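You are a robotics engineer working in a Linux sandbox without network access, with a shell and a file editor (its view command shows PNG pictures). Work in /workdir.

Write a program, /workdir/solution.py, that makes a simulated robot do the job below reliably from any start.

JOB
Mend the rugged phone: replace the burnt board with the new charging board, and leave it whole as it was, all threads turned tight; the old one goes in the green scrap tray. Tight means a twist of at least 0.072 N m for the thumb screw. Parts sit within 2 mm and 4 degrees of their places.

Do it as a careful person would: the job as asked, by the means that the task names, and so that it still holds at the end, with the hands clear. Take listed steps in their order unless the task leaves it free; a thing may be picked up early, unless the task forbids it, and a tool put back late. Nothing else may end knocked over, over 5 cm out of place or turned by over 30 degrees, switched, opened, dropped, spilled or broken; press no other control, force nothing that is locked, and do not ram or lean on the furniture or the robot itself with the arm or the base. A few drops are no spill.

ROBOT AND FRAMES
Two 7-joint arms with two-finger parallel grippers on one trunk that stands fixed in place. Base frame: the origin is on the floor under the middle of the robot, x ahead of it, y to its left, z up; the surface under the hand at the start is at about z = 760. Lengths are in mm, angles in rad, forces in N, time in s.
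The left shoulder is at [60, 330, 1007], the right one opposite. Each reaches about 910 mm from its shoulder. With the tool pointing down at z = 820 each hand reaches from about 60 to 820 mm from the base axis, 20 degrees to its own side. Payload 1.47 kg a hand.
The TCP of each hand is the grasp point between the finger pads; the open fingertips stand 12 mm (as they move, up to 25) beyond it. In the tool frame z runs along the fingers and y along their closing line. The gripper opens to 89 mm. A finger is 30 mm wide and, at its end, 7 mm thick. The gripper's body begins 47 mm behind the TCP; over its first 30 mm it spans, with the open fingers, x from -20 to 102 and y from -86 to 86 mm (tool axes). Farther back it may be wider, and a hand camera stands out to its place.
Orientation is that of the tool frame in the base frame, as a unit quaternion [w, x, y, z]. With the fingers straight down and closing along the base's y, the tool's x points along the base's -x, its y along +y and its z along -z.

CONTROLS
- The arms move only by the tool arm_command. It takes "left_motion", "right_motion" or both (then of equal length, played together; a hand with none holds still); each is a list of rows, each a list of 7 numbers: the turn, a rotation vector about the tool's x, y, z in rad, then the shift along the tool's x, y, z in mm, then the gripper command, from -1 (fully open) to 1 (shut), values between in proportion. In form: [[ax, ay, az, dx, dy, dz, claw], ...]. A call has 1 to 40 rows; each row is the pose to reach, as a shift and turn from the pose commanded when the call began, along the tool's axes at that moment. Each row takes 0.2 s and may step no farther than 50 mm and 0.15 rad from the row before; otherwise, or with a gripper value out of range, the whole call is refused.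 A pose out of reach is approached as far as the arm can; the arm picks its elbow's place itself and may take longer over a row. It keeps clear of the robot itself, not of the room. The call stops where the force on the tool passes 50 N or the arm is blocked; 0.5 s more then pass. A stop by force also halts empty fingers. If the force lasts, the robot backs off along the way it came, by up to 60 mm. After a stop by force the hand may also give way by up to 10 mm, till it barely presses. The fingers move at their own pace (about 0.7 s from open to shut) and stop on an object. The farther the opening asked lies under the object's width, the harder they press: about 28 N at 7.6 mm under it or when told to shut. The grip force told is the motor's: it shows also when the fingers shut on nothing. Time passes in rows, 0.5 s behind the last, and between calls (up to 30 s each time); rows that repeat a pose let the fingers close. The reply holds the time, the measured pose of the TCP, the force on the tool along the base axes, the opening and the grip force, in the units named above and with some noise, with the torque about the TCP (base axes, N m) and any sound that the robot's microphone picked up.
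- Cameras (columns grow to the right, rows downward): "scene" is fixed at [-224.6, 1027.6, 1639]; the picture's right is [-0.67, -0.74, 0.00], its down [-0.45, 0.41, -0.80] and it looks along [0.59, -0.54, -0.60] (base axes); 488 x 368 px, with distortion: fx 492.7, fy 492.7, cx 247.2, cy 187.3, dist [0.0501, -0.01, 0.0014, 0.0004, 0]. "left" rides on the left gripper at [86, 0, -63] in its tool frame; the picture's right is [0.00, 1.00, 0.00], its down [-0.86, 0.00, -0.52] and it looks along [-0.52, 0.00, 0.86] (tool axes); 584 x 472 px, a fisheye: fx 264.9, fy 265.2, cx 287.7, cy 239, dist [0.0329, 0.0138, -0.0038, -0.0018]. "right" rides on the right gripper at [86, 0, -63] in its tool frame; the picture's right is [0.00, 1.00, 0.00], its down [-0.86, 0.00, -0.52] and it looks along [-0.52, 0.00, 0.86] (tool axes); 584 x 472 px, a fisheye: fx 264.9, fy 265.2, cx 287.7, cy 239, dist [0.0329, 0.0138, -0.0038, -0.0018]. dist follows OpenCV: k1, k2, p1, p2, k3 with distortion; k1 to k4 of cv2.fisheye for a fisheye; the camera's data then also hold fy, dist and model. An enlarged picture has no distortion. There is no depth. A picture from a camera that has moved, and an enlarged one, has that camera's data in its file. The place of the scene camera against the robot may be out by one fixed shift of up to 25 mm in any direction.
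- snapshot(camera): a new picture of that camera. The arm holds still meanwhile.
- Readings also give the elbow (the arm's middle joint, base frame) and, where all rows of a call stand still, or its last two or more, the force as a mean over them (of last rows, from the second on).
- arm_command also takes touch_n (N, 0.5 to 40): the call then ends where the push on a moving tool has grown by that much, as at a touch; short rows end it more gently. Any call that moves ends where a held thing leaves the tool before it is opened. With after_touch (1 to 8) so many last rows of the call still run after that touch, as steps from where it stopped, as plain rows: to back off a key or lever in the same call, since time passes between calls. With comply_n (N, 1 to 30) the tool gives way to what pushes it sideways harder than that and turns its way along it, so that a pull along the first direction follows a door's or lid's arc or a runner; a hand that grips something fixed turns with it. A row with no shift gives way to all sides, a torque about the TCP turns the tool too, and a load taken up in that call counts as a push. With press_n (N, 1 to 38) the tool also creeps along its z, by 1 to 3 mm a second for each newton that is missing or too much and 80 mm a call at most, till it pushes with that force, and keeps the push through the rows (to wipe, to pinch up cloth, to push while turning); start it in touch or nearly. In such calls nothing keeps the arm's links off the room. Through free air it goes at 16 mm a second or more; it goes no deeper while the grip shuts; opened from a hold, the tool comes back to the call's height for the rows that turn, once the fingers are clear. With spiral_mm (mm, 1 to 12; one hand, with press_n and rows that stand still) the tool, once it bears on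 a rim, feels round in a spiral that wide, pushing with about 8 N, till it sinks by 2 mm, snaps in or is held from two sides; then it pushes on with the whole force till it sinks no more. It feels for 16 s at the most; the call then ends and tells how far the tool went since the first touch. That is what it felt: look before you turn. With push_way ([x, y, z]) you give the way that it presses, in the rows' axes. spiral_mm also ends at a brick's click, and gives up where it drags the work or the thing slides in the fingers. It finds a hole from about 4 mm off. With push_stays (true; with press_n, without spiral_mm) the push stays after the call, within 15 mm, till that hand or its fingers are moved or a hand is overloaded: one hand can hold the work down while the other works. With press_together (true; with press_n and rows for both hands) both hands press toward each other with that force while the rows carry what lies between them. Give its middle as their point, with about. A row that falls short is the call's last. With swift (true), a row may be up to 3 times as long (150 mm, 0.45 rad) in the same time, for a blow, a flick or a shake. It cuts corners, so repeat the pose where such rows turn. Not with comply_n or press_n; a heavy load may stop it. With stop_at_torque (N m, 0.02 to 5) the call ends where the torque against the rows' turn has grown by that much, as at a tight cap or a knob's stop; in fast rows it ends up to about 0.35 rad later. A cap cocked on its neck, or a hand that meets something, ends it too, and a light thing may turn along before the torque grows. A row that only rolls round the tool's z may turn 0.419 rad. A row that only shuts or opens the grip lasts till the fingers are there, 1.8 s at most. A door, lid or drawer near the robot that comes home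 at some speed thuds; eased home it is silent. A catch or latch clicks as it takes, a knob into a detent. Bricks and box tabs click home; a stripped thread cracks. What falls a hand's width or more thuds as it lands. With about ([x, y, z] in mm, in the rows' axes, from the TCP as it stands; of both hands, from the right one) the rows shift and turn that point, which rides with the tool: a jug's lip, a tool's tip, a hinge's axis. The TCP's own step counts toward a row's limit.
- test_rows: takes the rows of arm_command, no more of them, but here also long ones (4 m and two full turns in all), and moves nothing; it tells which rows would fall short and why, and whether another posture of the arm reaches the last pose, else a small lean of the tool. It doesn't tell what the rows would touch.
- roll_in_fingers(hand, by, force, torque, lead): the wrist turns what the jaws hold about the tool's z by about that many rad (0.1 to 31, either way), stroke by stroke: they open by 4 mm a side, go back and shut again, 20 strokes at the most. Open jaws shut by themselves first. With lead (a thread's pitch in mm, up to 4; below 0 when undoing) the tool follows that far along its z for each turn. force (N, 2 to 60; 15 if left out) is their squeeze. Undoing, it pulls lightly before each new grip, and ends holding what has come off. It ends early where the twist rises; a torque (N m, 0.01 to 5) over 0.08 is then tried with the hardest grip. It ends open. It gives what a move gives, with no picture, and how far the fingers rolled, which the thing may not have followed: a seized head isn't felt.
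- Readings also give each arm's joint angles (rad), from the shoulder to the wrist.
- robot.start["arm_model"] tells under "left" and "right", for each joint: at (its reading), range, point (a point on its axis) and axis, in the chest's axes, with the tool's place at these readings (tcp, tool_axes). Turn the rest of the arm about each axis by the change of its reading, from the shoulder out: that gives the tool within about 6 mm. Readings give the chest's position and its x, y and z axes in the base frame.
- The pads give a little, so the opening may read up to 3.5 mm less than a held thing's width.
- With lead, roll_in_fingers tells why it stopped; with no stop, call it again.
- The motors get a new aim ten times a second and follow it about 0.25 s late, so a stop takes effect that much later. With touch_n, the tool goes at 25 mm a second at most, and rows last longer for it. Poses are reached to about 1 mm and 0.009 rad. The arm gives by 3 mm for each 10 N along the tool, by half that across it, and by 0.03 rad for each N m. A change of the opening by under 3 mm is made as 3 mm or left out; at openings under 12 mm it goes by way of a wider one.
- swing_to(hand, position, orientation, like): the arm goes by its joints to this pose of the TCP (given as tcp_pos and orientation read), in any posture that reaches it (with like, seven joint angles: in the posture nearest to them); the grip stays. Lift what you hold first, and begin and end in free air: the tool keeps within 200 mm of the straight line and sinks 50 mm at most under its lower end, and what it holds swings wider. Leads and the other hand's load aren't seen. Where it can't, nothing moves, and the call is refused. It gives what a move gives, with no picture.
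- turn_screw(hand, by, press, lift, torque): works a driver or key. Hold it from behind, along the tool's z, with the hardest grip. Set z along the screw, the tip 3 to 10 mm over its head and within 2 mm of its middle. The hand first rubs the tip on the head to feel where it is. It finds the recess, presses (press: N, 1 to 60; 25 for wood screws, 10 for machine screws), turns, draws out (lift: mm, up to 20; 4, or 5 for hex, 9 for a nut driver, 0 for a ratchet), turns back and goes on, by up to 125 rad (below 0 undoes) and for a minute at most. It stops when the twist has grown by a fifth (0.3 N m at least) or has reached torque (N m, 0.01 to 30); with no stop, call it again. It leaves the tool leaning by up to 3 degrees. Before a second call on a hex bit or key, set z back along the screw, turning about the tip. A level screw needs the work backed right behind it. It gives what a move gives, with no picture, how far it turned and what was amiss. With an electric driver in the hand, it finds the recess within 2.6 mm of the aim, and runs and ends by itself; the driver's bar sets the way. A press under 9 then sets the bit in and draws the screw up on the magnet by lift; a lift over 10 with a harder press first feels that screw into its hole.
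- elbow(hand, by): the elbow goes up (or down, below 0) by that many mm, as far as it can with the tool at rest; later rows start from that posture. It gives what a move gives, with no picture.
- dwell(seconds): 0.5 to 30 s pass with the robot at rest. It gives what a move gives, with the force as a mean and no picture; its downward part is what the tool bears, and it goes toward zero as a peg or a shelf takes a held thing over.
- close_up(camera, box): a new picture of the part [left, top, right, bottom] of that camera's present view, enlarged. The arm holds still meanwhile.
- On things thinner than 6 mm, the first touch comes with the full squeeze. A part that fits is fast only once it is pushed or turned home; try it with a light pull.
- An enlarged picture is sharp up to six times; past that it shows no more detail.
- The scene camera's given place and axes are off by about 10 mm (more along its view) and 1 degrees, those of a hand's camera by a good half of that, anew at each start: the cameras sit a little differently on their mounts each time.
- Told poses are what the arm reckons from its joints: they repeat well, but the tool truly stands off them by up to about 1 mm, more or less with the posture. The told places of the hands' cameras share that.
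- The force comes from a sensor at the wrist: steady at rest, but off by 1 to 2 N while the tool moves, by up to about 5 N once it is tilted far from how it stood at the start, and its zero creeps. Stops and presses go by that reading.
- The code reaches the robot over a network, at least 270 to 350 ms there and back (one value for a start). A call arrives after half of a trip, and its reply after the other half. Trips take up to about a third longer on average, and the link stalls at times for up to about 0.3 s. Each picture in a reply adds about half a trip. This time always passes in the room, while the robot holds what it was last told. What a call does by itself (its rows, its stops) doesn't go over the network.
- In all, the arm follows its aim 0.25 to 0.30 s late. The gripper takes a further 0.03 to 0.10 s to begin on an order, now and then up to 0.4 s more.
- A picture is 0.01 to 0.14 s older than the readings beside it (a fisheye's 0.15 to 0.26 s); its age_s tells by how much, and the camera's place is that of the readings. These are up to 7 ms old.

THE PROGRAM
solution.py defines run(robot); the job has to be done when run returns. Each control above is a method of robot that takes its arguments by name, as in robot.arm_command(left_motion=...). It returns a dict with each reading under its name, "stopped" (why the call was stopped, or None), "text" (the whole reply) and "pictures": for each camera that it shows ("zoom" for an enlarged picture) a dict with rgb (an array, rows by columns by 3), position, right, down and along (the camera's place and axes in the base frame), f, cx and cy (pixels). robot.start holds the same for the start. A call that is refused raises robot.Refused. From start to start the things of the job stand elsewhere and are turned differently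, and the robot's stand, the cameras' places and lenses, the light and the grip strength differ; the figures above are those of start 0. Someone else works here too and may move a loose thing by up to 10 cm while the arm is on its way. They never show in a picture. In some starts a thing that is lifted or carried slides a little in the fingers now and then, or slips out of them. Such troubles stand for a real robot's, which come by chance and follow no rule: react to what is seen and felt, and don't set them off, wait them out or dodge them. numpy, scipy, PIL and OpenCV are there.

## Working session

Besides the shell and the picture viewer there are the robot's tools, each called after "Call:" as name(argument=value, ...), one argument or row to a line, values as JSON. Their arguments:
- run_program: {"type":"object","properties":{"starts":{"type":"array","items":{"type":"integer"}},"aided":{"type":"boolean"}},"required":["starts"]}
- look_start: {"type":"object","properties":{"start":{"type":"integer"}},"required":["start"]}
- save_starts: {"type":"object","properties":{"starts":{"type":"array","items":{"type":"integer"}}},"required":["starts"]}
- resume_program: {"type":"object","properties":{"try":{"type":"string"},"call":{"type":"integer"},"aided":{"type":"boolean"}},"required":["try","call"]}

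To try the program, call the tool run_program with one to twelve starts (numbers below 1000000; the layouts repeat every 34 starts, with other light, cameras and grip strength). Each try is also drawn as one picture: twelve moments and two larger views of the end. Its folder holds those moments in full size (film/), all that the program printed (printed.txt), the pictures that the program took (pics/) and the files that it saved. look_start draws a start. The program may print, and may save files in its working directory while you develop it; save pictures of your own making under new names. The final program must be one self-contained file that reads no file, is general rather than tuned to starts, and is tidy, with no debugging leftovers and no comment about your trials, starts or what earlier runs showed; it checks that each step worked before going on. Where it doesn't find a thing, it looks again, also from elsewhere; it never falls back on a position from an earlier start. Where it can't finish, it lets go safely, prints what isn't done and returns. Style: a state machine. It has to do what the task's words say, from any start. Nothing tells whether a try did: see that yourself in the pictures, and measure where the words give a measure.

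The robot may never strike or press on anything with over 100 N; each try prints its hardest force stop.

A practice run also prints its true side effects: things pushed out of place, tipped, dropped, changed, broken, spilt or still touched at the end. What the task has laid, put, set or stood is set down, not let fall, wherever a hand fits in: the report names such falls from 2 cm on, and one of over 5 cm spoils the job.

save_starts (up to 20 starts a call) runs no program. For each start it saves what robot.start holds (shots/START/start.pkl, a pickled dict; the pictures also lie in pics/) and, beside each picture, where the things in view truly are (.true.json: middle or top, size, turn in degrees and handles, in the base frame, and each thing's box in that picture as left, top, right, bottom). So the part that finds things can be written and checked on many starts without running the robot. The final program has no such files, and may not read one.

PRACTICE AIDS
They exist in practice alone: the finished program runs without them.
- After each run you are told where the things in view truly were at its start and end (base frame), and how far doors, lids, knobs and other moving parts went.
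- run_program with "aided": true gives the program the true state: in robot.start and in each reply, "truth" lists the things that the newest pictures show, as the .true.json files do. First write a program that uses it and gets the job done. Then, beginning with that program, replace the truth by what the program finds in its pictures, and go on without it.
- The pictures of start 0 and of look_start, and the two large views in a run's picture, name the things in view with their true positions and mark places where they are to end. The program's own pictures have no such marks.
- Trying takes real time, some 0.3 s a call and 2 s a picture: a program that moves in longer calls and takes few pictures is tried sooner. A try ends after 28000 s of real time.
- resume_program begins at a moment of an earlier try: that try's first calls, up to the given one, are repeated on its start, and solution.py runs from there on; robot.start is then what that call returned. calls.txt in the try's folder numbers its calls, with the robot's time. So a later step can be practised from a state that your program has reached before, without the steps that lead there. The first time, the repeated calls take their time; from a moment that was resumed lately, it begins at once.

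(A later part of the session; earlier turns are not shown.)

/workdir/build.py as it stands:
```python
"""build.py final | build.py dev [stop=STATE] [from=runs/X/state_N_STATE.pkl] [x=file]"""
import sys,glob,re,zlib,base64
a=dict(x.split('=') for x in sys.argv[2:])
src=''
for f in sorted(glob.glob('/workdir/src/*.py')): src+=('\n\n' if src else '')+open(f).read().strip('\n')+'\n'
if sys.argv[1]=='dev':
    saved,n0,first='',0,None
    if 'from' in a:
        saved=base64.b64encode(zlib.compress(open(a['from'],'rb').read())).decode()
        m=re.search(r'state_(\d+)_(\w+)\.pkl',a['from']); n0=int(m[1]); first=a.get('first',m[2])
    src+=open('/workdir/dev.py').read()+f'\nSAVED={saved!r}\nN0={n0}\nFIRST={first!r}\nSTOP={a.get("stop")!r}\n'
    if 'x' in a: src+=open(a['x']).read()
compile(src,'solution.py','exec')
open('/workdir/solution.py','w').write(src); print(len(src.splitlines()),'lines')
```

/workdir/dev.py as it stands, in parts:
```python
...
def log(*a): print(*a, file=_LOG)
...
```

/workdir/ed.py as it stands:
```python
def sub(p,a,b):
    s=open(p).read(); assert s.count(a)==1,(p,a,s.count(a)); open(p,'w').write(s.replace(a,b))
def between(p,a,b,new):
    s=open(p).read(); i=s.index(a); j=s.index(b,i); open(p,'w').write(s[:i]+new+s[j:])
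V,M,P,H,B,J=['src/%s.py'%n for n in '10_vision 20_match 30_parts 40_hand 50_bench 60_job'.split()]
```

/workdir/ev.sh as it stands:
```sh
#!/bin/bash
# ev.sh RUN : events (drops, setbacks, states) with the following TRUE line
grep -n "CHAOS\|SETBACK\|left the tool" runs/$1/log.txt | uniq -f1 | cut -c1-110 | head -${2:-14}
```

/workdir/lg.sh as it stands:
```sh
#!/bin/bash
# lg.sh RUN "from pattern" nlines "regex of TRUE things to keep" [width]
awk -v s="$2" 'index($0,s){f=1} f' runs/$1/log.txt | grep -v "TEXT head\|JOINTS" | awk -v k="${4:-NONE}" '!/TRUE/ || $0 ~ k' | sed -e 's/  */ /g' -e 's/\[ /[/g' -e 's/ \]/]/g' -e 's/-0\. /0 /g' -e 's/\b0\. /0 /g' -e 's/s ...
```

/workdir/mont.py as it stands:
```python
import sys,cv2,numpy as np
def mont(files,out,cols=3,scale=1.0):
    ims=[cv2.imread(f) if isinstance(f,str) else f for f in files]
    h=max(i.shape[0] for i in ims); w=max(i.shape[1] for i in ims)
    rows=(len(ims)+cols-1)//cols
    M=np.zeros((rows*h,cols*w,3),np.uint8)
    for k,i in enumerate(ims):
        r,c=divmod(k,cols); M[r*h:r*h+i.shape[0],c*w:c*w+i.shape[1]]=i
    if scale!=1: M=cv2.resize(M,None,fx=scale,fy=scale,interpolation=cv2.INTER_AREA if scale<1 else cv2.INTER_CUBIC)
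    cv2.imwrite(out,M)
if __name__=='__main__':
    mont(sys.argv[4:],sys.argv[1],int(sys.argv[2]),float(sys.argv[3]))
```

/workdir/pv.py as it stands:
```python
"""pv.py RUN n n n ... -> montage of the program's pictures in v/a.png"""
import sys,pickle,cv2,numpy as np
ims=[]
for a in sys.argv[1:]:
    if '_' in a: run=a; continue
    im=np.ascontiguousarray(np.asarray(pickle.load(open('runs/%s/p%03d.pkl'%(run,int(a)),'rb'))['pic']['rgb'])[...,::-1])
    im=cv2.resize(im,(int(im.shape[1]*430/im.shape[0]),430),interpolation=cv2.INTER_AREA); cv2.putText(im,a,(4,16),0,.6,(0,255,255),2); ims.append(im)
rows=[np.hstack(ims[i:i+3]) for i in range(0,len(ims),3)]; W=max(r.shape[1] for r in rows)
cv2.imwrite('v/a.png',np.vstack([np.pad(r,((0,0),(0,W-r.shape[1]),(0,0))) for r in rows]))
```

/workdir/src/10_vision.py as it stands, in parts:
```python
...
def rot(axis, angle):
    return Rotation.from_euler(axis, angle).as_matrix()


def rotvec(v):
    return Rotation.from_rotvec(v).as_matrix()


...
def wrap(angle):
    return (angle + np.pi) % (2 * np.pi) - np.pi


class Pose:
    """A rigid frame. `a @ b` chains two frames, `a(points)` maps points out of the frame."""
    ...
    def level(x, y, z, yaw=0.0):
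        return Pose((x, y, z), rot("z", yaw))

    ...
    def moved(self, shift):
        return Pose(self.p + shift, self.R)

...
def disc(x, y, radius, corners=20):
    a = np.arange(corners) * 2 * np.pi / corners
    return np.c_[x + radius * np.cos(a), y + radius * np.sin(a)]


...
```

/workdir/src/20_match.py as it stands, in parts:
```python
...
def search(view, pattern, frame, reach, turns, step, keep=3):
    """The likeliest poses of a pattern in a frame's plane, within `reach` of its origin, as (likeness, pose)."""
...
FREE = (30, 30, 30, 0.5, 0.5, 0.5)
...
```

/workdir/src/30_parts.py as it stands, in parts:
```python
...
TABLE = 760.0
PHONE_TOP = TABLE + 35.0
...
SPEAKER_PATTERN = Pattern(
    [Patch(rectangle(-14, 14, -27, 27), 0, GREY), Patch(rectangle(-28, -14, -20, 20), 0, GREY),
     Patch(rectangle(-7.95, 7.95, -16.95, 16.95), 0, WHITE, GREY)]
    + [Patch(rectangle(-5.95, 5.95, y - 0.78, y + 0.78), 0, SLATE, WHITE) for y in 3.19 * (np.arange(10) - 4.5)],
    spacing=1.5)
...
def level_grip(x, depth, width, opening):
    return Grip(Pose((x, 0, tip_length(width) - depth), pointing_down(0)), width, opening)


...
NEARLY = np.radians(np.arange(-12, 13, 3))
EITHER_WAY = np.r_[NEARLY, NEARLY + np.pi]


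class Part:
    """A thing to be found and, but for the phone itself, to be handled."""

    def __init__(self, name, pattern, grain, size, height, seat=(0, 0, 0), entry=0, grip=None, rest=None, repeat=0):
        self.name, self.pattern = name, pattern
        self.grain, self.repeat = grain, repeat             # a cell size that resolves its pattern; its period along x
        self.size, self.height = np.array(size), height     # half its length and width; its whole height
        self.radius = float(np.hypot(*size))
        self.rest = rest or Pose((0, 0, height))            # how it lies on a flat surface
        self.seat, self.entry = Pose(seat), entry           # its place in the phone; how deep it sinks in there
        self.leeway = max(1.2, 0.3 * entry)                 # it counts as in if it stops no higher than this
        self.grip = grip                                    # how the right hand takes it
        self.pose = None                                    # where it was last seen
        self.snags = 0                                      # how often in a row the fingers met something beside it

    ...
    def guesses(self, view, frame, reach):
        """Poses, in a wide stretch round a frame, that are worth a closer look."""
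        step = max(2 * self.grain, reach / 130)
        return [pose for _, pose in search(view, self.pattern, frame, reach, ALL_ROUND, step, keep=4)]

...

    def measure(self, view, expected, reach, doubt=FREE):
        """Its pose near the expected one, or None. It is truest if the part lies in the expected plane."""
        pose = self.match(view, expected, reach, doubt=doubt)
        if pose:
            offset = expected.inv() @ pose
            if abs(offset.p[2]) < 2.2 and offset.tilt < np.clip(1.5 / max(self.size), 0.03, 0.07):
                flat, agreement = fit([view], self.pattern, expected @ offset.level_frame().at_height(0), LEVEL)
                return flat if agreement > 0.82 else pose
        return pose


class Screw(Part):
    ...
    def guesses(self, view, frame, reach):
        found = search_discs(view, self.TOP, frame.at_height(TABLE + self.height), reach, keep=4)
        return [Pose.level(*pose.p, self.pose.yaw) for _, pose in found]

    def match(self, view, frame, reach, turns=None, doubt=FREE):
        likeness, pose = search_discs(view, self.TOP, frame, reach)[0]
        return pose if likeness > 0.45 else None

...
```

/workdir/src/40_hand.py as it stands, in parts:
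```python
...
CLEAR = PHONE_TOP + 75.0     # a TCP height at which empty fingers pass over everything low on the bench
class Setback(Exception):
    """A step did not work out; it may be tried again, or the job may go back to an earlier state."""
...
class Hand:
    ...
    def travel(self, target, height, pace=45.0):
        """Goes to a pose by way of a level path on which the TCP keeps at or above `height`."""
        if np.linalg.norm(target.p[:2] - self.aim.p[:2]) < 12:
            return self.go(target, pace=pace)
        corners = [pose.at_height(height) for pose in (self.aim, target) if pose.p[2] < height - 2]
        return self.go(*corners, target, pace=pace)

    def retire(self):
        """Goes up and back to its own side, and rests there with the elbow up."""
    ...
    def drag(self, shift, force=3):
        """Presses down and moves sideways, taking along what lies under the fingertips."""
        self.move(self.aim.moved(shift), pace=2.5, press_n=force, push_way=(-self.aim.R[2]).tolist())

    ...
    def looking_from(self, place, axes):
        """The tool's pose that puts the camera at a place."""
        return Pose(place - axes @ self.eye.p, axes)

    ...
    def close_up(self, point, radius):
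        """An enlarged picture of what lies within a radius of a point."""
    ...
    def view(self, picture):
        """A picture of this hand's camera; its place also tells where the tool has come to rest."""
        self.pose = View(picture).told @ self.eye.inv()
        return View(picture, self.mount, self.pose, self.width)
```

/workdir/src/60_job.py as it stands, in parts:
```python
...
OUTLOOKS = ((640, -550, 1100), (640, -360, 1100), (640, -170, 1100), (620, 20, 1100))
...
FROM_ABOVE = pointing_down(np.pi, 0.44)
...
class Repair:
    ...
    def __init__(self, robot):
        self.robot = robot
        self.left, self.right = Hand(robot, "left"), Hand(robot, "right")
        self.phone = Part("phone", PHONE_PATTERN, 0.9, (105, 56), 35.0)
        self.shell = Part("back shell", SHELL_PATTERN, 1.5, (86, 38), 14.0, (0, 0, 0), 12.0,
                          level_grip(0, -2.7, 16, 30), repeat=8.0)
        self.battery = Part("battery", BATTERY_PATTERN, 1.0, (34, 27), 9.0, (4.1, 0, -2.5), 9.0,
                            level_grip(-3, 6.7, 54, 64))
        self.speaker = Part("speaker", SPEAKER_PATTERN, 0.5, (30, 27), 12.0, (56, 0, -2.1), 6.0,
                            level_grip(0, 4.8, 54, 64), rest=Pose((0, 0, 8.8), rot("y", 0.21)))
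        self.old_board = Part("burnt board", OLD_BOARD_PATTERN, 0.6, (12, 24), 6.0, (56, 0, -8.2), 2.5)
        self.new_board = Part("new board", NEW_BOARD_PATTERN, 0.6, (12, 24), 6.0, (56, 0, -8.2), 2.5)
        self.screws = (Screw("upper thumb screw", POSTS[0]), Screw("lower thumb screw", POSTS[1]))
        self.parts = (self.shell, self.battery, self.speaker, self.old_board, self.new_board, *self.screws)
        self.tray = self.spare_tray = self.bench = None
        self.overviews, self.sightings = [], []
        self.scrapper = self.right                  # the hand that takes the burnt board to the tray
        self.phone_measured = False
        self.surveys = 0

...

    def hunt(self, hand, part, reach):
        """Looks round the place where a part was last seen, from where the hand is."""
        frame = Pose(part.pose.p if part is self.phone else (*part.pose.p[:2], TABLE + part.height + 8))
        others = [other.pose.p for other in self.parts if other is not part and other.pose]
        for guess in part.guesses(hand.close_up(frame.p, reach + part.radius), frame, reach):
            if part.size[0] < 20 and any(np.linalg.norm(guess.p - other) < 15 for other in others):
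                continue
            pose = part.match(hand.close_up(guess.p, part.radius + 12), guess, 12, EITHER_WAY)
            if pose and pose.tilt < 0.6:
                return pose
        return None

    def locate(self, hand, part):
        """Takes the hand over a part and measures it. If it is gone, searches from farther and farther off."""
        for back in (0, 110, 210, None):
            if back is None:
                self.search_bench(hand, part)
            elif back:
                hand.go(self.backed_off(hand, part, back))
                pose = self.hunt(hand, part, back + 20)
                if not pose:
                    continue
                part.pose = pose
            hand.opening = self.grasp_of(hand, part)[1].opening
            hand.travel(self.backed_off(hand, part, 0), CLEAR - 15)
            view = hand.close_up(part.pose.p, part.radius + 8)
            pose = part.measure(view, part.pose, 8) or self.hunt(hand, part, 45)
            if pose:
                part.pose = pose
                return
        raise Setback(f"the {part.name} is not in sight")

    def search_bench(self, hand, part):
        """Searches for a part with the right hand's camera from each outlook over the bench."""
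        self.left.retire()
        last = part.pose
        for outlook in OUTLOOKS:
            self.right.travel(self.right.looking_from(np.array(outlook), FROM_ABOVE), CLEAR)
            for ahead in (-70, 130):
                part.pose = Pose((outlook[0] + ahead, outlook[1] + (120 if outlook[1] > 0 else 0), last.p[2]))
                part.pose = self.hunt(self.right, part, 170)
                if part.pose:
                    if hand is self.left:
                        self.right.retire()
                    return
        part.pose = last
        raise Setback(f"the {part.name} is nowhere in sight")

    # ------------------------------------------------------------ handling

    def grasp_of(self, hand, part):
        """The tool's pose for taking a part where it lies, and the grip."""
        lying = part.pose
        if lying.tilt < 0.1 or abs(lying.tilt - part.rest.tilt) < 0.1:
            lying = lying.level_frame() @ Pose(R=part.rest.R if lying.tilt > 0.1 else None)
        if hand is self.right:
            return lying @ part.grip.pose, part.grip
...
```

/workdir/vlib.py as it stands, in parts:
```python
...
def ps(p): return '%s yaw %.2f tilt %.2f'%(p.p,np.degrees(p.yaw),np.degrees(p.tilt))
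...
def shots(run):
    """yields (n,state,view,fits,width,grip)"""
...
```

```bash
cd /workdir; cat > at.sh <<'E'
#!/bin/bash
# at.sh RUN "pattern" occurrence nlines "TRUE regex" [width]
n=$(grep -n "$2" runs/$1/log.txt | sed -n "${3}p" | cut -d: -f1); mkdir -p runs/tmp; tail -n +$n runs/$1/log.txt | grep -v "r 2r\[ *-\?0\. *-\?0\. *-\?0\. *-\?0\. *-\?0\. *-\?0\. " > runs/tmp/log.txt; ./lg.sh tmp "" $4 "$5" ${6:-125}
E
chmod +x at.sh; ./at.sh 028_start102 "STATE SPEAKER_IN" 1 52 "speaker|charging"; python3 - <<'E'
import cv2,glob,numpy as np
ims=[]
for r in ('102','106'):
    f=sorted(glob.glob(f'runs/028_start{r}/film/*'))
    print(f[-3:])
E
```

```text
STATE SPEAKER_IN after call 238
 #239 t482 r 21r[-0.77 -0.04 2.59 -68.92 -23.47 -19.94 -0.44] -> [573.2, -123.4, 855.6] F[-0.3, -0.1, -0.4] w64.1/0 
 #240 t483 r 4r[-0.08 -0.02 0.38 3.67 7.36 18.95 -0.44] -> [575.4, -134.3, 838.9] F[-0.2, -0.2, -0.3] w64.1/0 
 #242 close_up [212, 177, 376, 341]
 fit [576.74 -137.43 768.63] yaw 119.08 tilt 11.35 1.00
 fit [579.52 -135.88 768.6] yaw 118.98 tilt 11.38 0.89
 fit [576.77 -137.51 768.82] yaw 118.96 tilt 11.63 1.00
 #243 t486 r 1r[0 0 0 -3.26 -0.04 15.94 -0.44] -> [574.5, -134.8, 821.8] F[-0.1, 0, 0.3] w64.1/0 
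 #244 t489 r 4r[0 0 0 -6.5 -0.11 30.28 -0.44] T6 -> [574.7, -134.6, 790.8] F[0, -0.1, -0.3] w64.1/0 
 #245 t490 r 4r[0 0 0 -1.04 0 4.89 -0.44] T4 -> [574.9, -134.7, 785.6] F[0, -0.1, -0.2] w64.1/0 
 #246 t492 r 1r[0 0 0 0 0 0 0.05] -> [574.9, -134.6, 785.9] F[-0.06, -0.05, 0.09] w54/27 
 TRUE speaker box [572, -130, 764] -61 12
 #247 t494 r 5r[0 0 0 2.51 0 -11.73 0.05] -> [574.8, -134.8, 798.2] F[0, -0.2, -0.5] w54/28 
 TRUE speaker box [572, -130, 777] -61 12
 #248 t499 r 21r[0.7 0.07 -2.34 -47.59 -24.06 -44. 0.05] -> [569.6, -74.1, 830.9] F[-0.3, -0.2, -0.3] w54/28 
 TRUE speaker box [569, -76, 809] 79 2
 #249 t501 r 5r[0.25 0.04 -0.59 14.27 -4.53 5.58 0.05] -> [567.6, -58, 831.2] F[-0.4, -0.1, -0.5] w54/28 
 TRUE speaker box [568, -59, 809] 116 0
 TRUE speaker box [568, -59, 808] 116 0
 #251 close_up [175, 183, 418, 426]
 fit [563.81 -51.66 814.55] yaw -63.93 tilt 0.14 1.00
 fit [560.96 -53.09 814.47] yaw -64.00 tilt 0.08 0.89
 fit [563.7 -51.48 815.] yaw -63.97 tilt 0.07 0.96
 #252 t505 r 7r[0 0 0 -6.09 0.34 11.63 0.05] T5 -> [568.1, -58.8, 821.5] F[0, -0.2, 0.6] w54/28 TOUCH7
 TRUE speaker box [569, -60, 799] 116 0
 TEXT the right tool went since the first touch: [-2.5, 0.4, -0.1]
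 TRUE speaker box [566, -59, 799] 116 0
 #254 t524 r 3r[0 0 0 2.41 -0.02 -5.5 0.05] -> [565.2, -57.6, 825.4] F[0, -0.4, -0.5] w54/28 
 TRUE speaker box [565, -58, 803] 116 0
 TRUE speaker box [566, -58, 803] 116 0
 #256 close_up [174, 181, 416, 424]
 fit [561.15 -50.76 809.14] yaw -63.95 tilt 0.18 1.00
 fit [564.02 -49.38 809.12] yaw -63.96 tilt 0.18 0.87
 fit [561.05 -50.59 809.59] yaw -63.98 tilt 0.06 0.96
 #257 t528 r 5r[0 0 0 -4.87 1.57 7.17 0.05] T5 -> [567.7, -58, 821.5] F[0.1, -0.3, 0.3] w54/28 TOUCH5
 TRUE speaker box [568, -59, 799] 116 0
 TEXT the right tool went since the first touch: [-0.3, 3.2, -0.1]
 TRUE speaker box [568, -56, 799] 116 0
 #259 t547 r 3r[0 0 0 2.4 -0.02 -5.5 0.05] -> [567, -55, 826.2] F[-0.2, -0.5, -0.6] w54/28 
 TRUE speaker box [567, -56, 804] 116 0
 #261 close_up [174, 182, 417, 425]
 fit [562.77 -47.92 809.97] yaw -63.52 tilt 0.32 1.00
 fit [559.94 -49.37 809.91] yaw -63.60 tilt 0.44 0.91
 fit [562.68 -47.75 810.4] yaw -63.56 tilt 0.40 0.96
 #262 t551 r 5r[0 0 0 -6.57 -0.37 6.75 0.05] T5 -> [568.2, -57.6, 821.5] F[0, -0.3, 0] w54/28 TOUCH5
 TRUE speaker box [569, -58, 799] 116 0
 TEXT the right tool went since the first touch: [-3, -0.3, -0.1]
 TRUE speaker box [566, -59, 799] 116 1
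 #264 t570 r 3r[0 0 0 2.39 -0.03 -5.51 0.05] -> [565.1, -57.2, 825.7] F[-0.1, -0.5, -0.7] w54/28 
 TRUE speaker box [566, -58, 803] 116 1
 #265 t572 r 6r[0 0 0 7.95 -0.11 -18.35 0.05] -> [565.1, -56.4, 846.5] F[-0.3, -0.4, -0.6] w54/28 
 TRUE speaker box [565, -58, 824] 116 1
['runs/028_start102/film/09_580s.png', 'runs/028_start102/film/10_708s.png', 'runs/028_start102/film/11_793s.png']
['runs/028_start106/film/09_321s.png', 'runs/028_start106/film/10_396s.png', 'runs/028_start106/film/11_487s.png']
```

```bash
cd /workdir; ./at.sh 028_start105 "CHAOS drop burnt" 1 30 "burnt" ; echo; ./at.sh 028_start103 "CHAOS drop speaker" 1 28 "speaker"; echo; ./at.sh 028_start106 "CHAOS drop battery" 2 18 "battery"
```

```text
CHAOS drop burnt board row 4 of 13
 #230 t468 r 8r[-0.14 0 0.37 109.12 -52.02 -10.85 -0.17] -> [605.9, -108.2, 867.8] F[0.37, -1.5, 1.04] w52/0 
 TRUE burnt board [560, -125, 763] -143 180
 #231 t470 r 1r[0 0 0 0 0 0 0.19] -> [605.9, -108.3, 867.8] F[0.06, -1.75, 1.02] w36/0 
SETBACK Setback the burnt board slipped out of the fingers
STATE SCRAP_BOARD after call 231
 #232 t471 r 2r[0.01 0 0 17.41 0.49 -48.52 -0.26] -> [605.8, -108.9, 918.7] F[0.1, -1.7, 0.7] w56/0 
 #234 close_up [234, 225, 333, 324]
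 fit [596.27 -115.04 846.37] yaw -138.56 tilt 18.35 0.24
 fit [598.12 -112.24 854.69] yaw -132.28 tilt 9.66 0.26
 #235 close_up [211, 175, 358, 321]
 #236 close_up [240, 234, 319, 313]
 fit [589.38 -114.2 797.38] yaw 61.42 tilt 21.53 0.54
 fit [587.81 -114.63 789.58] yaw 61.76 tilt 13.55 0.56
 #237 close_up [243, 238, 322, 316]
 fit [588.23 -114.58 792.3] yaw 61.62 tilt 17.08 0.54
 fit [596.74 -110.17 820.9] yaw 66.33 tilt 44.39 0.44
 #238 close_up [261, 165, 344, 248]
 fit [648.66 -93.58 833.82] yaw 152.22 tilt 35.58 0.54
 fit [647.2 -92.49 837.22] yaw 151.98 tilt 38.53 0.50
 #239 close_up [237, 230, 316, 309]
 fit [589.41 -114.03 797.45] yaw 61.46 tilt 21.27 0.54
 fit [588.82 -114.38 794.88] yaw 61.79 tilt 19.68 0.54
 #240 t479 r 3r[0 0 0 -0.07 -0.39 -110.21 -0.26] -> [576.5, -132.8, 1022.6] F[0.2, -1.7, 0.7] w56/0 
 #242 close_up [174, 90, 398, 315]
 #243 close_up [253, 194, 313, 254]
 fit [587.33 -116.65 820.51] yaw 61.98 tilt 29.66 0.50
 fit [587.48 -116.56 821.64] yaw 61.92 tilt 29.86 0.50
 #244 close_up [269, 143, 329, 203]
 fit [637.7 -98.42 900.86] yaw 152.76 tilt 53.84 0.50

CHAOS drop speaker row 17 of 18
 #254 t525 r 20r[0.17 -0.16 -1.64 175.36 -405.75 -37.09 -0.31] -> [632.6, -306.2, 869.9] F[-0.76, 0.59, -0.09] w58/0 
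 TRUE speaker box [625, -336, 788] -60 32
 #255 t526 r 1r[0 0 0 0 0 0 0.05] -> [632.6, -306.4, 869.9] F[-0.69, 0.23, 0.04] w41.9/0 
SETBACK Setback the speaker slipped out of the fingers
STATE SPEAKER_IN after call 255
 #256 t528 r 1r[0 0.01 0.01 36.84 0.05 6.68 -0.24] -> [615.4, -273.6, 862.7] F[-0.6, 0, 0.1] w54.7/0 
 #258 close_up [207, 23, 334, 151]
 #259 close_up [243, 271, 303, 331]
 fit [607.04 -255.68 794.99] yaw -62.91 tilt 0.00 0.72
 #260 t532 r 2r[0 0 0 -36.13 0.38 -58.88 -0.44] -> [632.1, -306.2, 921.5] F[-0.7, 0, -0.1] w64.1/0 
 #262 close_up [193, 148, 352, 307]
 #263 close_up [177, 82, 375, 280]
 #264 close_up [258, 139, 377, 259]
 fit [684.86 -305.51 778.15] yaw -155.24 tilt 9.23 0.19
 fit [684.88 -305.53 778.1] yaw -155.26 tilt 9.25 0.19
 #265 close_up [257, 131, 378, 252]
 fit [681.36 -299.09 779.38] yaw -155.73 tilt 10.83 0.19
 fit [678.5 -294.85 782.88] yaw -154.86 tilt 11.58 0.20
 #266 close_up [172, 127, 291, 247]
 fit [596.91 -327.35 770.76] yaw 34.25 tilt 21.03 0.17
 fit [595.4 -322.73 774.02] yaw 34.65 tilt 21.96 0.17
 #267 close_up [262, 155, 378, 271]
 fit [668.03 -297.66 807.02] yaw -141.49 tilt 23.27 0.09
 fit [680.59 -313.51 769.82] yaw -140.57 tilt 18.67 0.08
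 #268 t539 r 3r[0 0 0 0.15 0.12 -110.04 -0.44] -> [631.8, -305.9, 1031.4] F[-1.1, -0.4, -0.7] w64.1/0 
 #270 close_up [147, 12, 411, 275]
 #271 close_up [275, 136, 356, 218]
tail: invalid number of lines: ‘+’
```

```bash
cd /workdir
python3 - <<'E'
from ed import *
between(J,'    def hunt(self','    def locate(','''    def hunt(self, hand, part, reach, around=None):
        """Looks round a point, or the place where a part was last seen, from where the hand is."""
        x, y, z = part.pose.p if around is None else around
        frame = Pose((x, y, z if part is self.phone else TABLE + part.height + 8))
        others = [other.pose.p for other in self.parts if other is not part and other.pose]
        for guess in part.guesses(hand.close_up(frame.p, reach + part.radius), frame, reach):
            if part.size[0] < 20 and any(np.linalg.norm(guess.p - other) < 15 for other in others):
                continue
            pose = part.recognise(hand.close_up(guess.p, part.radius + 12), guess)
            if pose:
                return pose
        return None

''')
between(J,'    def search_bench(','    # ------------------------------------------------------------ handling','''    def search_bench(self, hand, part):
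        """Searches for a part with the right hand's camera from each outlook over the bench."""
        self.left.retire()
        for x, y, z in sorted(OUTLOOKS, key=lambda outlook: abs(outlook[1] - part.pose.p[1])):
            self.right.travel(self.right.looking_from(np.array((x, y, z)), FROM_ABOVE), CLEAR)
            for ahead in (-70, 130):
                pose = self.hunt(self.right, part, 170, (x + ahead, y + (120 if y > 0 else 0), PHONE_TOP))
                if pose:
                    if hand is self.left:
                        self.right.retire()
                    return pose
        raise Setback(f"the {part.name} is nowhere in sight")

''')
sub(J,"                self.search_bench(hand, part)\n","                part.pose = self.search_bench(hand, part)\n")
sub(P,'''    def measure(self, view, expected, reach, doubt=FREE):
        """Its pose near the expected one''','''    def recognise(self, view, guess):
        """Its pose near a rough guess, or None. It may lie on top of something, or lean against it."""
        ray = (guess.p - view.camera.p) / (guess.p - view.camera.p)[2]
        planes = [guess.moved(ray * higher) @ Pose(R=rotvec((x, y, 0)))
                  for higher in (-6, 9, 24) for x, y in ((0, 0), *disc(0, 0, 0.5, 8))]
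        found = [search(view, self.pattern, plane, 10, ROUGHLY, 1.5 * self.grain, keep=1)[0] for plane in planes]
        for plane in [guess] + [pose for _, pose in sorted(found, key=lambda result: -result[0])[:3]]:
            pose = self.match(view, plane, 12, EITHER_WAY)
            if pose and pose.tilt < 0.8 and TABLE < pose.p[2] < PHONE_TOP + 35:
                flipped = self.two_way and abs(wrap(pose.yaw - self.pose.yaw)) > np.pi / 2
                return pose @ Pose(R=rot("z", np.pi * flipped))
        return None

    def measure(self, view, expected, reach, doubt=FREE):
        """Its pose near the expected one''')
sub(P,"EITHER_WAY = np.r_[NEARLY, NEARLY + np.pi]","EITHER_WAY = np.r_[NEARLY, NEARLY + np.pi]\nROUGHLY = np.radians([-12, -4, 4, 12, 168, 176, 184, 192])")
sub(P,"rest=None, repeat=0):","rest=None, repeat=0,\n                 two_way=False):")
sub(P,"        self.size, self.height = np.array(size)","        self.two_way = two_way                              # its pattern looks much the same either way round\n        self.size, self.height = np.array(size)")
sub(P,'''    def match(self, view, frame, reach, turns=None, doubt=FREE):''','''    def recognise(self, view, guess):
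        return self.match(view, guess, 12)

    def match(self, view, frame, reach, turns=None, doubt=FREE):''')
sub(J,"level_grip(-3, 6.7, 54, 64))","level_grip(-3, 6.7, 54, 64), two_way=True)")
sub(J,'rest=Pose((0, 0, 8.8), rot("y", 0.21)))','rest=Pose((0, 0, 8.8), rot("y", 0.21)), two_way=True)')
E
cat vlib.py; grep -n "mount" runs/028_start103/log.txt | tail -3;  grep -n "mount" runs/028_start101/log.txt | tail -3
```

```text
import numpy as np, cv2, pickle, glob, sys, time
from scipy.spatial.transform import Rotation
from scipy.optimize import least_squares
from scipy import ndimage
from mont import mont
for f in sorted(glob.glob('/workdir/src/[0-8]*.py')): exec(compile(open(f).read(),f,'exec'))
def load(f): return pickle.load(open(f,'rb'))['pic']
def grid(plan,every=10):
    im=np.ascontiguousarray(np.clip(plan.rgb,0,255).astype(np.uint8)[...,::-1]); ov=im.copy()
    hx,hy=plan.middle*plan.step
    for x in range(-int(hx//every)*every,int(hx)+1,every):
        c=int(round(x/plan.step+plan.middle[0])); cv2.line(ov,(c,0),(c,im.shape[0]),(255,255,0),1); cv2.putText(im,str(x),(c+2,12),0,.4,(0,255,255),1)
    for y in range(-int(hy//every)*every,int(hy)+1,every):
        c=int(round(y/plan.step+plan.middle[1])); cv2.line(ov,(0,c),(im.shape[1],c),(255,255,0),1); cv2.putText(im,str(y),(2,c-2),0,.4,(0,255,255),1)
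    return cv2.addWeighted(im,.7,ov,.3,0)
np.set_printoptions(precision=2,suppress=True,linewidth=160)
def Rq(q): return Rotation.from_quat([q[1],q[2],q[3],q[0]]).as_matrix()
NOM=Pose((86,0,-63),np.column_stack([[0,1,0],[-.8549,0,-.5188],[-.5188,0,.8549]]))
def lv(f,h=None,mount=None,w=88.8):
    v=View(load(f),mount,None,w); v.tool=v.told@NOM.inv(); return v
def ps(p): return '%s yaw %.2f tilt %.2f'%(p.p,np.degrees(p.yaw),np.degrees(p.tilt))
def six(m): return '%s %s'%(m.p,np.degrees(Rotation.from_matrix(m.R).as_rotvec()))
def overlay(v,pat,pose):
    im=np.ascontiguousarray(np.clip(v.rgb,0,255).astype(np.uint8)[...,::-1])
    e=Edges(v,pat,pose,0.6); ok=np.zeros(len(pat.points),bool); ok[np.where(e.used)[0]]=np.abs(e.misses(pose))<np.maximum(.3,.8/e.scale)
    for p,vis,o in zip(v.project(pose(pat.points)),e.visible,ok):
        cv2.circle(im,(int(p[0]),int(p[1])),1,(0,255,0) if o else (0,0,255) if vis else (255,128,0),-1)
    return im
import re
def mounts(run):
    d=pickle.load(open(sorted(glob.glob(f'runs/{run}/state_*.pkl'))[-1],'rb'))
    return {h:(Pose(*d[h]['mount'][1:]),Pose(*d[h]['eye'][1:])) for h in('left','right')}
def shots(run):
    """yields (n,state,view,fits,width,grip)"""
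    M=mounts(run); L=open(f'runs/{run}/log.txt').read().split('\n'); state=''; w={}; out=[]
    for l in L:
        if l.startswith('STATE'): state=l.split()[1]
        m=re.match(r'\s+#(\d+) t(\d+) (\w) .* w([\d.]+)/(\d+)',l)
        if m: w[m[3]]=(float(m[4]),int(m[5]))
        m=re.match(r'\s+#(\d+) (close_up|snapshot)',l)
        if m: out.append([int(m[1]),state,dict(w),[]])
        m=re.match(r'\s+fit \[(.*?)\] yaw (\S+) tilt (\S+) (\S+)',l)
        if m and out: out[-1][3].append((Pose.level(*map(float,m[1].split()),np.radians(float(m[2]))),float(m[3]),float(m[4])))
    for n,state,w,fits in out:
        def mk(n=n,w=w):
            d=pickle.load(open(f'runs/{run}/p{n:03d}.pkl','rb')); h=d['hand']
            v=View(d['pic'],M[h][0],None,w.get(h[0],(88,0))[0]); v.tool=v.told@M[h][1].inv(); v.hand=h; return v
        yield n,state,mk,fits,w.get('r',(88,0))
61:    mount [0.75 2.84 0.02] [-0.13  0.62 -0.29] pose [ 610.43 -247.57  795.  ] yaw -63.11 tilt 0.00 0.13
77:    mount [7.96 4.55 0.26] [-0.45  0.65 -0.29] pose [ 606.99 -254.99  795.  ] yaw -63.10 tilt 0.00 0.12
90:    mount [1.96 0.75 2.28] [ 0.74  0.4  -0.22] pose [ 606.99 -254.99  795.  ] yaw -63.10 tilt 0.00 0.02
62:    mount [  4.    -3.69 -10.7 ] [-0.07 -0.19  0.41] pose [ 612.05 -241.23  795.  ] yaw -50.12 tilt 0.00 0.06
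78:    mount [ 4.87  5.49 -9.82] [-0.25 -0.21  0.43] pose [ 601.81 -241.93  795.  ] yaw -50.11 tilt 0.01 0.07
91:    mount [ 2.97 -4.29 10.86] [0.09 0.35 0.24] pose [ 601.81 -241.93  795.  ] yaw -50.11 tilt 0.01 0.05
```

```bash
cd /workdir; cat > t40.py <<'E'
from vlib import *
sp=Part("speaker", SPEAKER_PATTERN, 0.5, (30, 27), 12.0, (56, 0, -2.1), 6.0, level_grip(0, 4.8, 54, 64), rest=Pose((0, 0, 8.8), rot("y", 0.21)), two_way=True)
for run,n0,last,reach in (('028_start103',263,Pose.level(632,-306,800,-1.1),45),('028_start103',270,Pose.level(632,-306,800,-1.1),130),('028_start101',182,Pose.level(629,-416,783,-1.2),45),('028_start101',189,Pose.level(629,-416,783,-1.2),130)):
    V={n:mk for n,_,mk,_,_ in shots(run)}
    sp.pose=last; frame=Pose((*last.p[:2],780))
    for k,g in enumerate(sp.guesses(V[n0](),frame,reach)):
        t=time.time(); r=sp.recognise(V[n0+1+k](),g); print(run,n0,ps(g),'->',r and ps(r),'%.1fs'%(time.time()-t))
E
python3 t40.py; python3 pv.py 028_start103 263 270 028_start101 182 189
```

```text
028_start103 263 [ 669. -297.  780.] yaw -153.00 tilt 0.00 -> None 3.2s
028_start103 263 [ 667. -291.  780.] yaw -153.00 tilt 0.00 -> None 3.4s
028_start103 263 [ 598. -322.  780.] yaw 27.00 tilt 0.00 -> None 3.4s
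028_start103 263 [ 665. -285.  780.] yaw -153.00 tilt 0.00 -> None 2.1s
028_start103 270 [ 531. -202.  780.] yaw 18.00 tilt 0.00 -> None 1.6s
028_start103 270 [ 685. -307.  780.] yaw -162.00 tilt 0.00 -> None 1.6s
028_start103 270 [ 762. -391.  780.] yaw 72.00 tilt 0.00 -> None 2.0s
028_start103 270 [ 668. -292.  780.] yaw -153.00 tilt 0.00 -> None 1.9s
028_start101 182 [ 615. -416.  780.] yaw 117.00 tilt 0.00 -> None 1.7s
028_start101 182 [ 600. -444.  780.] yaw 180.00 tilt 0.00 -> None 1.8s
028_start101 182 [ 619. -401.  780.] yaw -153.00 tilt 0.00 -> None 1.7s
028_start101 182 [ 620. -412.  780.] yaw 126.00 tilt 0.00 -> [ 617.34 -412.54  785.36] yaw -73.99 tilt 32.11 1.5s
028_start101 189 [ 760. -344.  780.] yaw 108.00 tilt 0.00 -> None 2.9s
028_start101 189 [ 534. -528.  780.] yaw 180.00 tilt 0.00 -> None 2.1s
028_start101 189 [ 534. -547.  780.] yaw 180.00 tilt 0.00 -> None 1.7s
028_start101 189 [ 665. -314.  780.] yaw 126.00 tilt 0.00 -> None 2.0s
```

View /workdir/v/a.png

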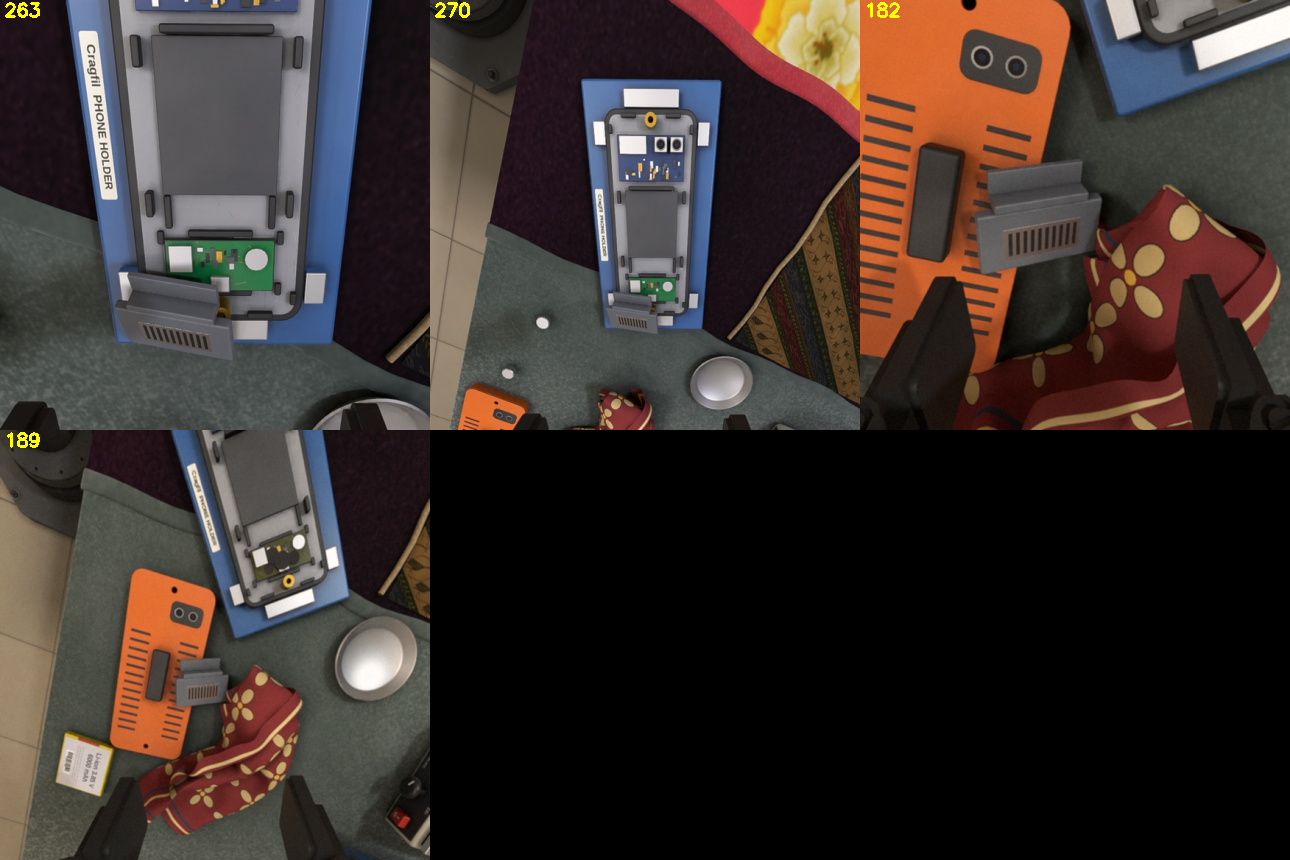

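```bash
cd /workdir; python3 build.py dev
```

```text
1687 lines
```

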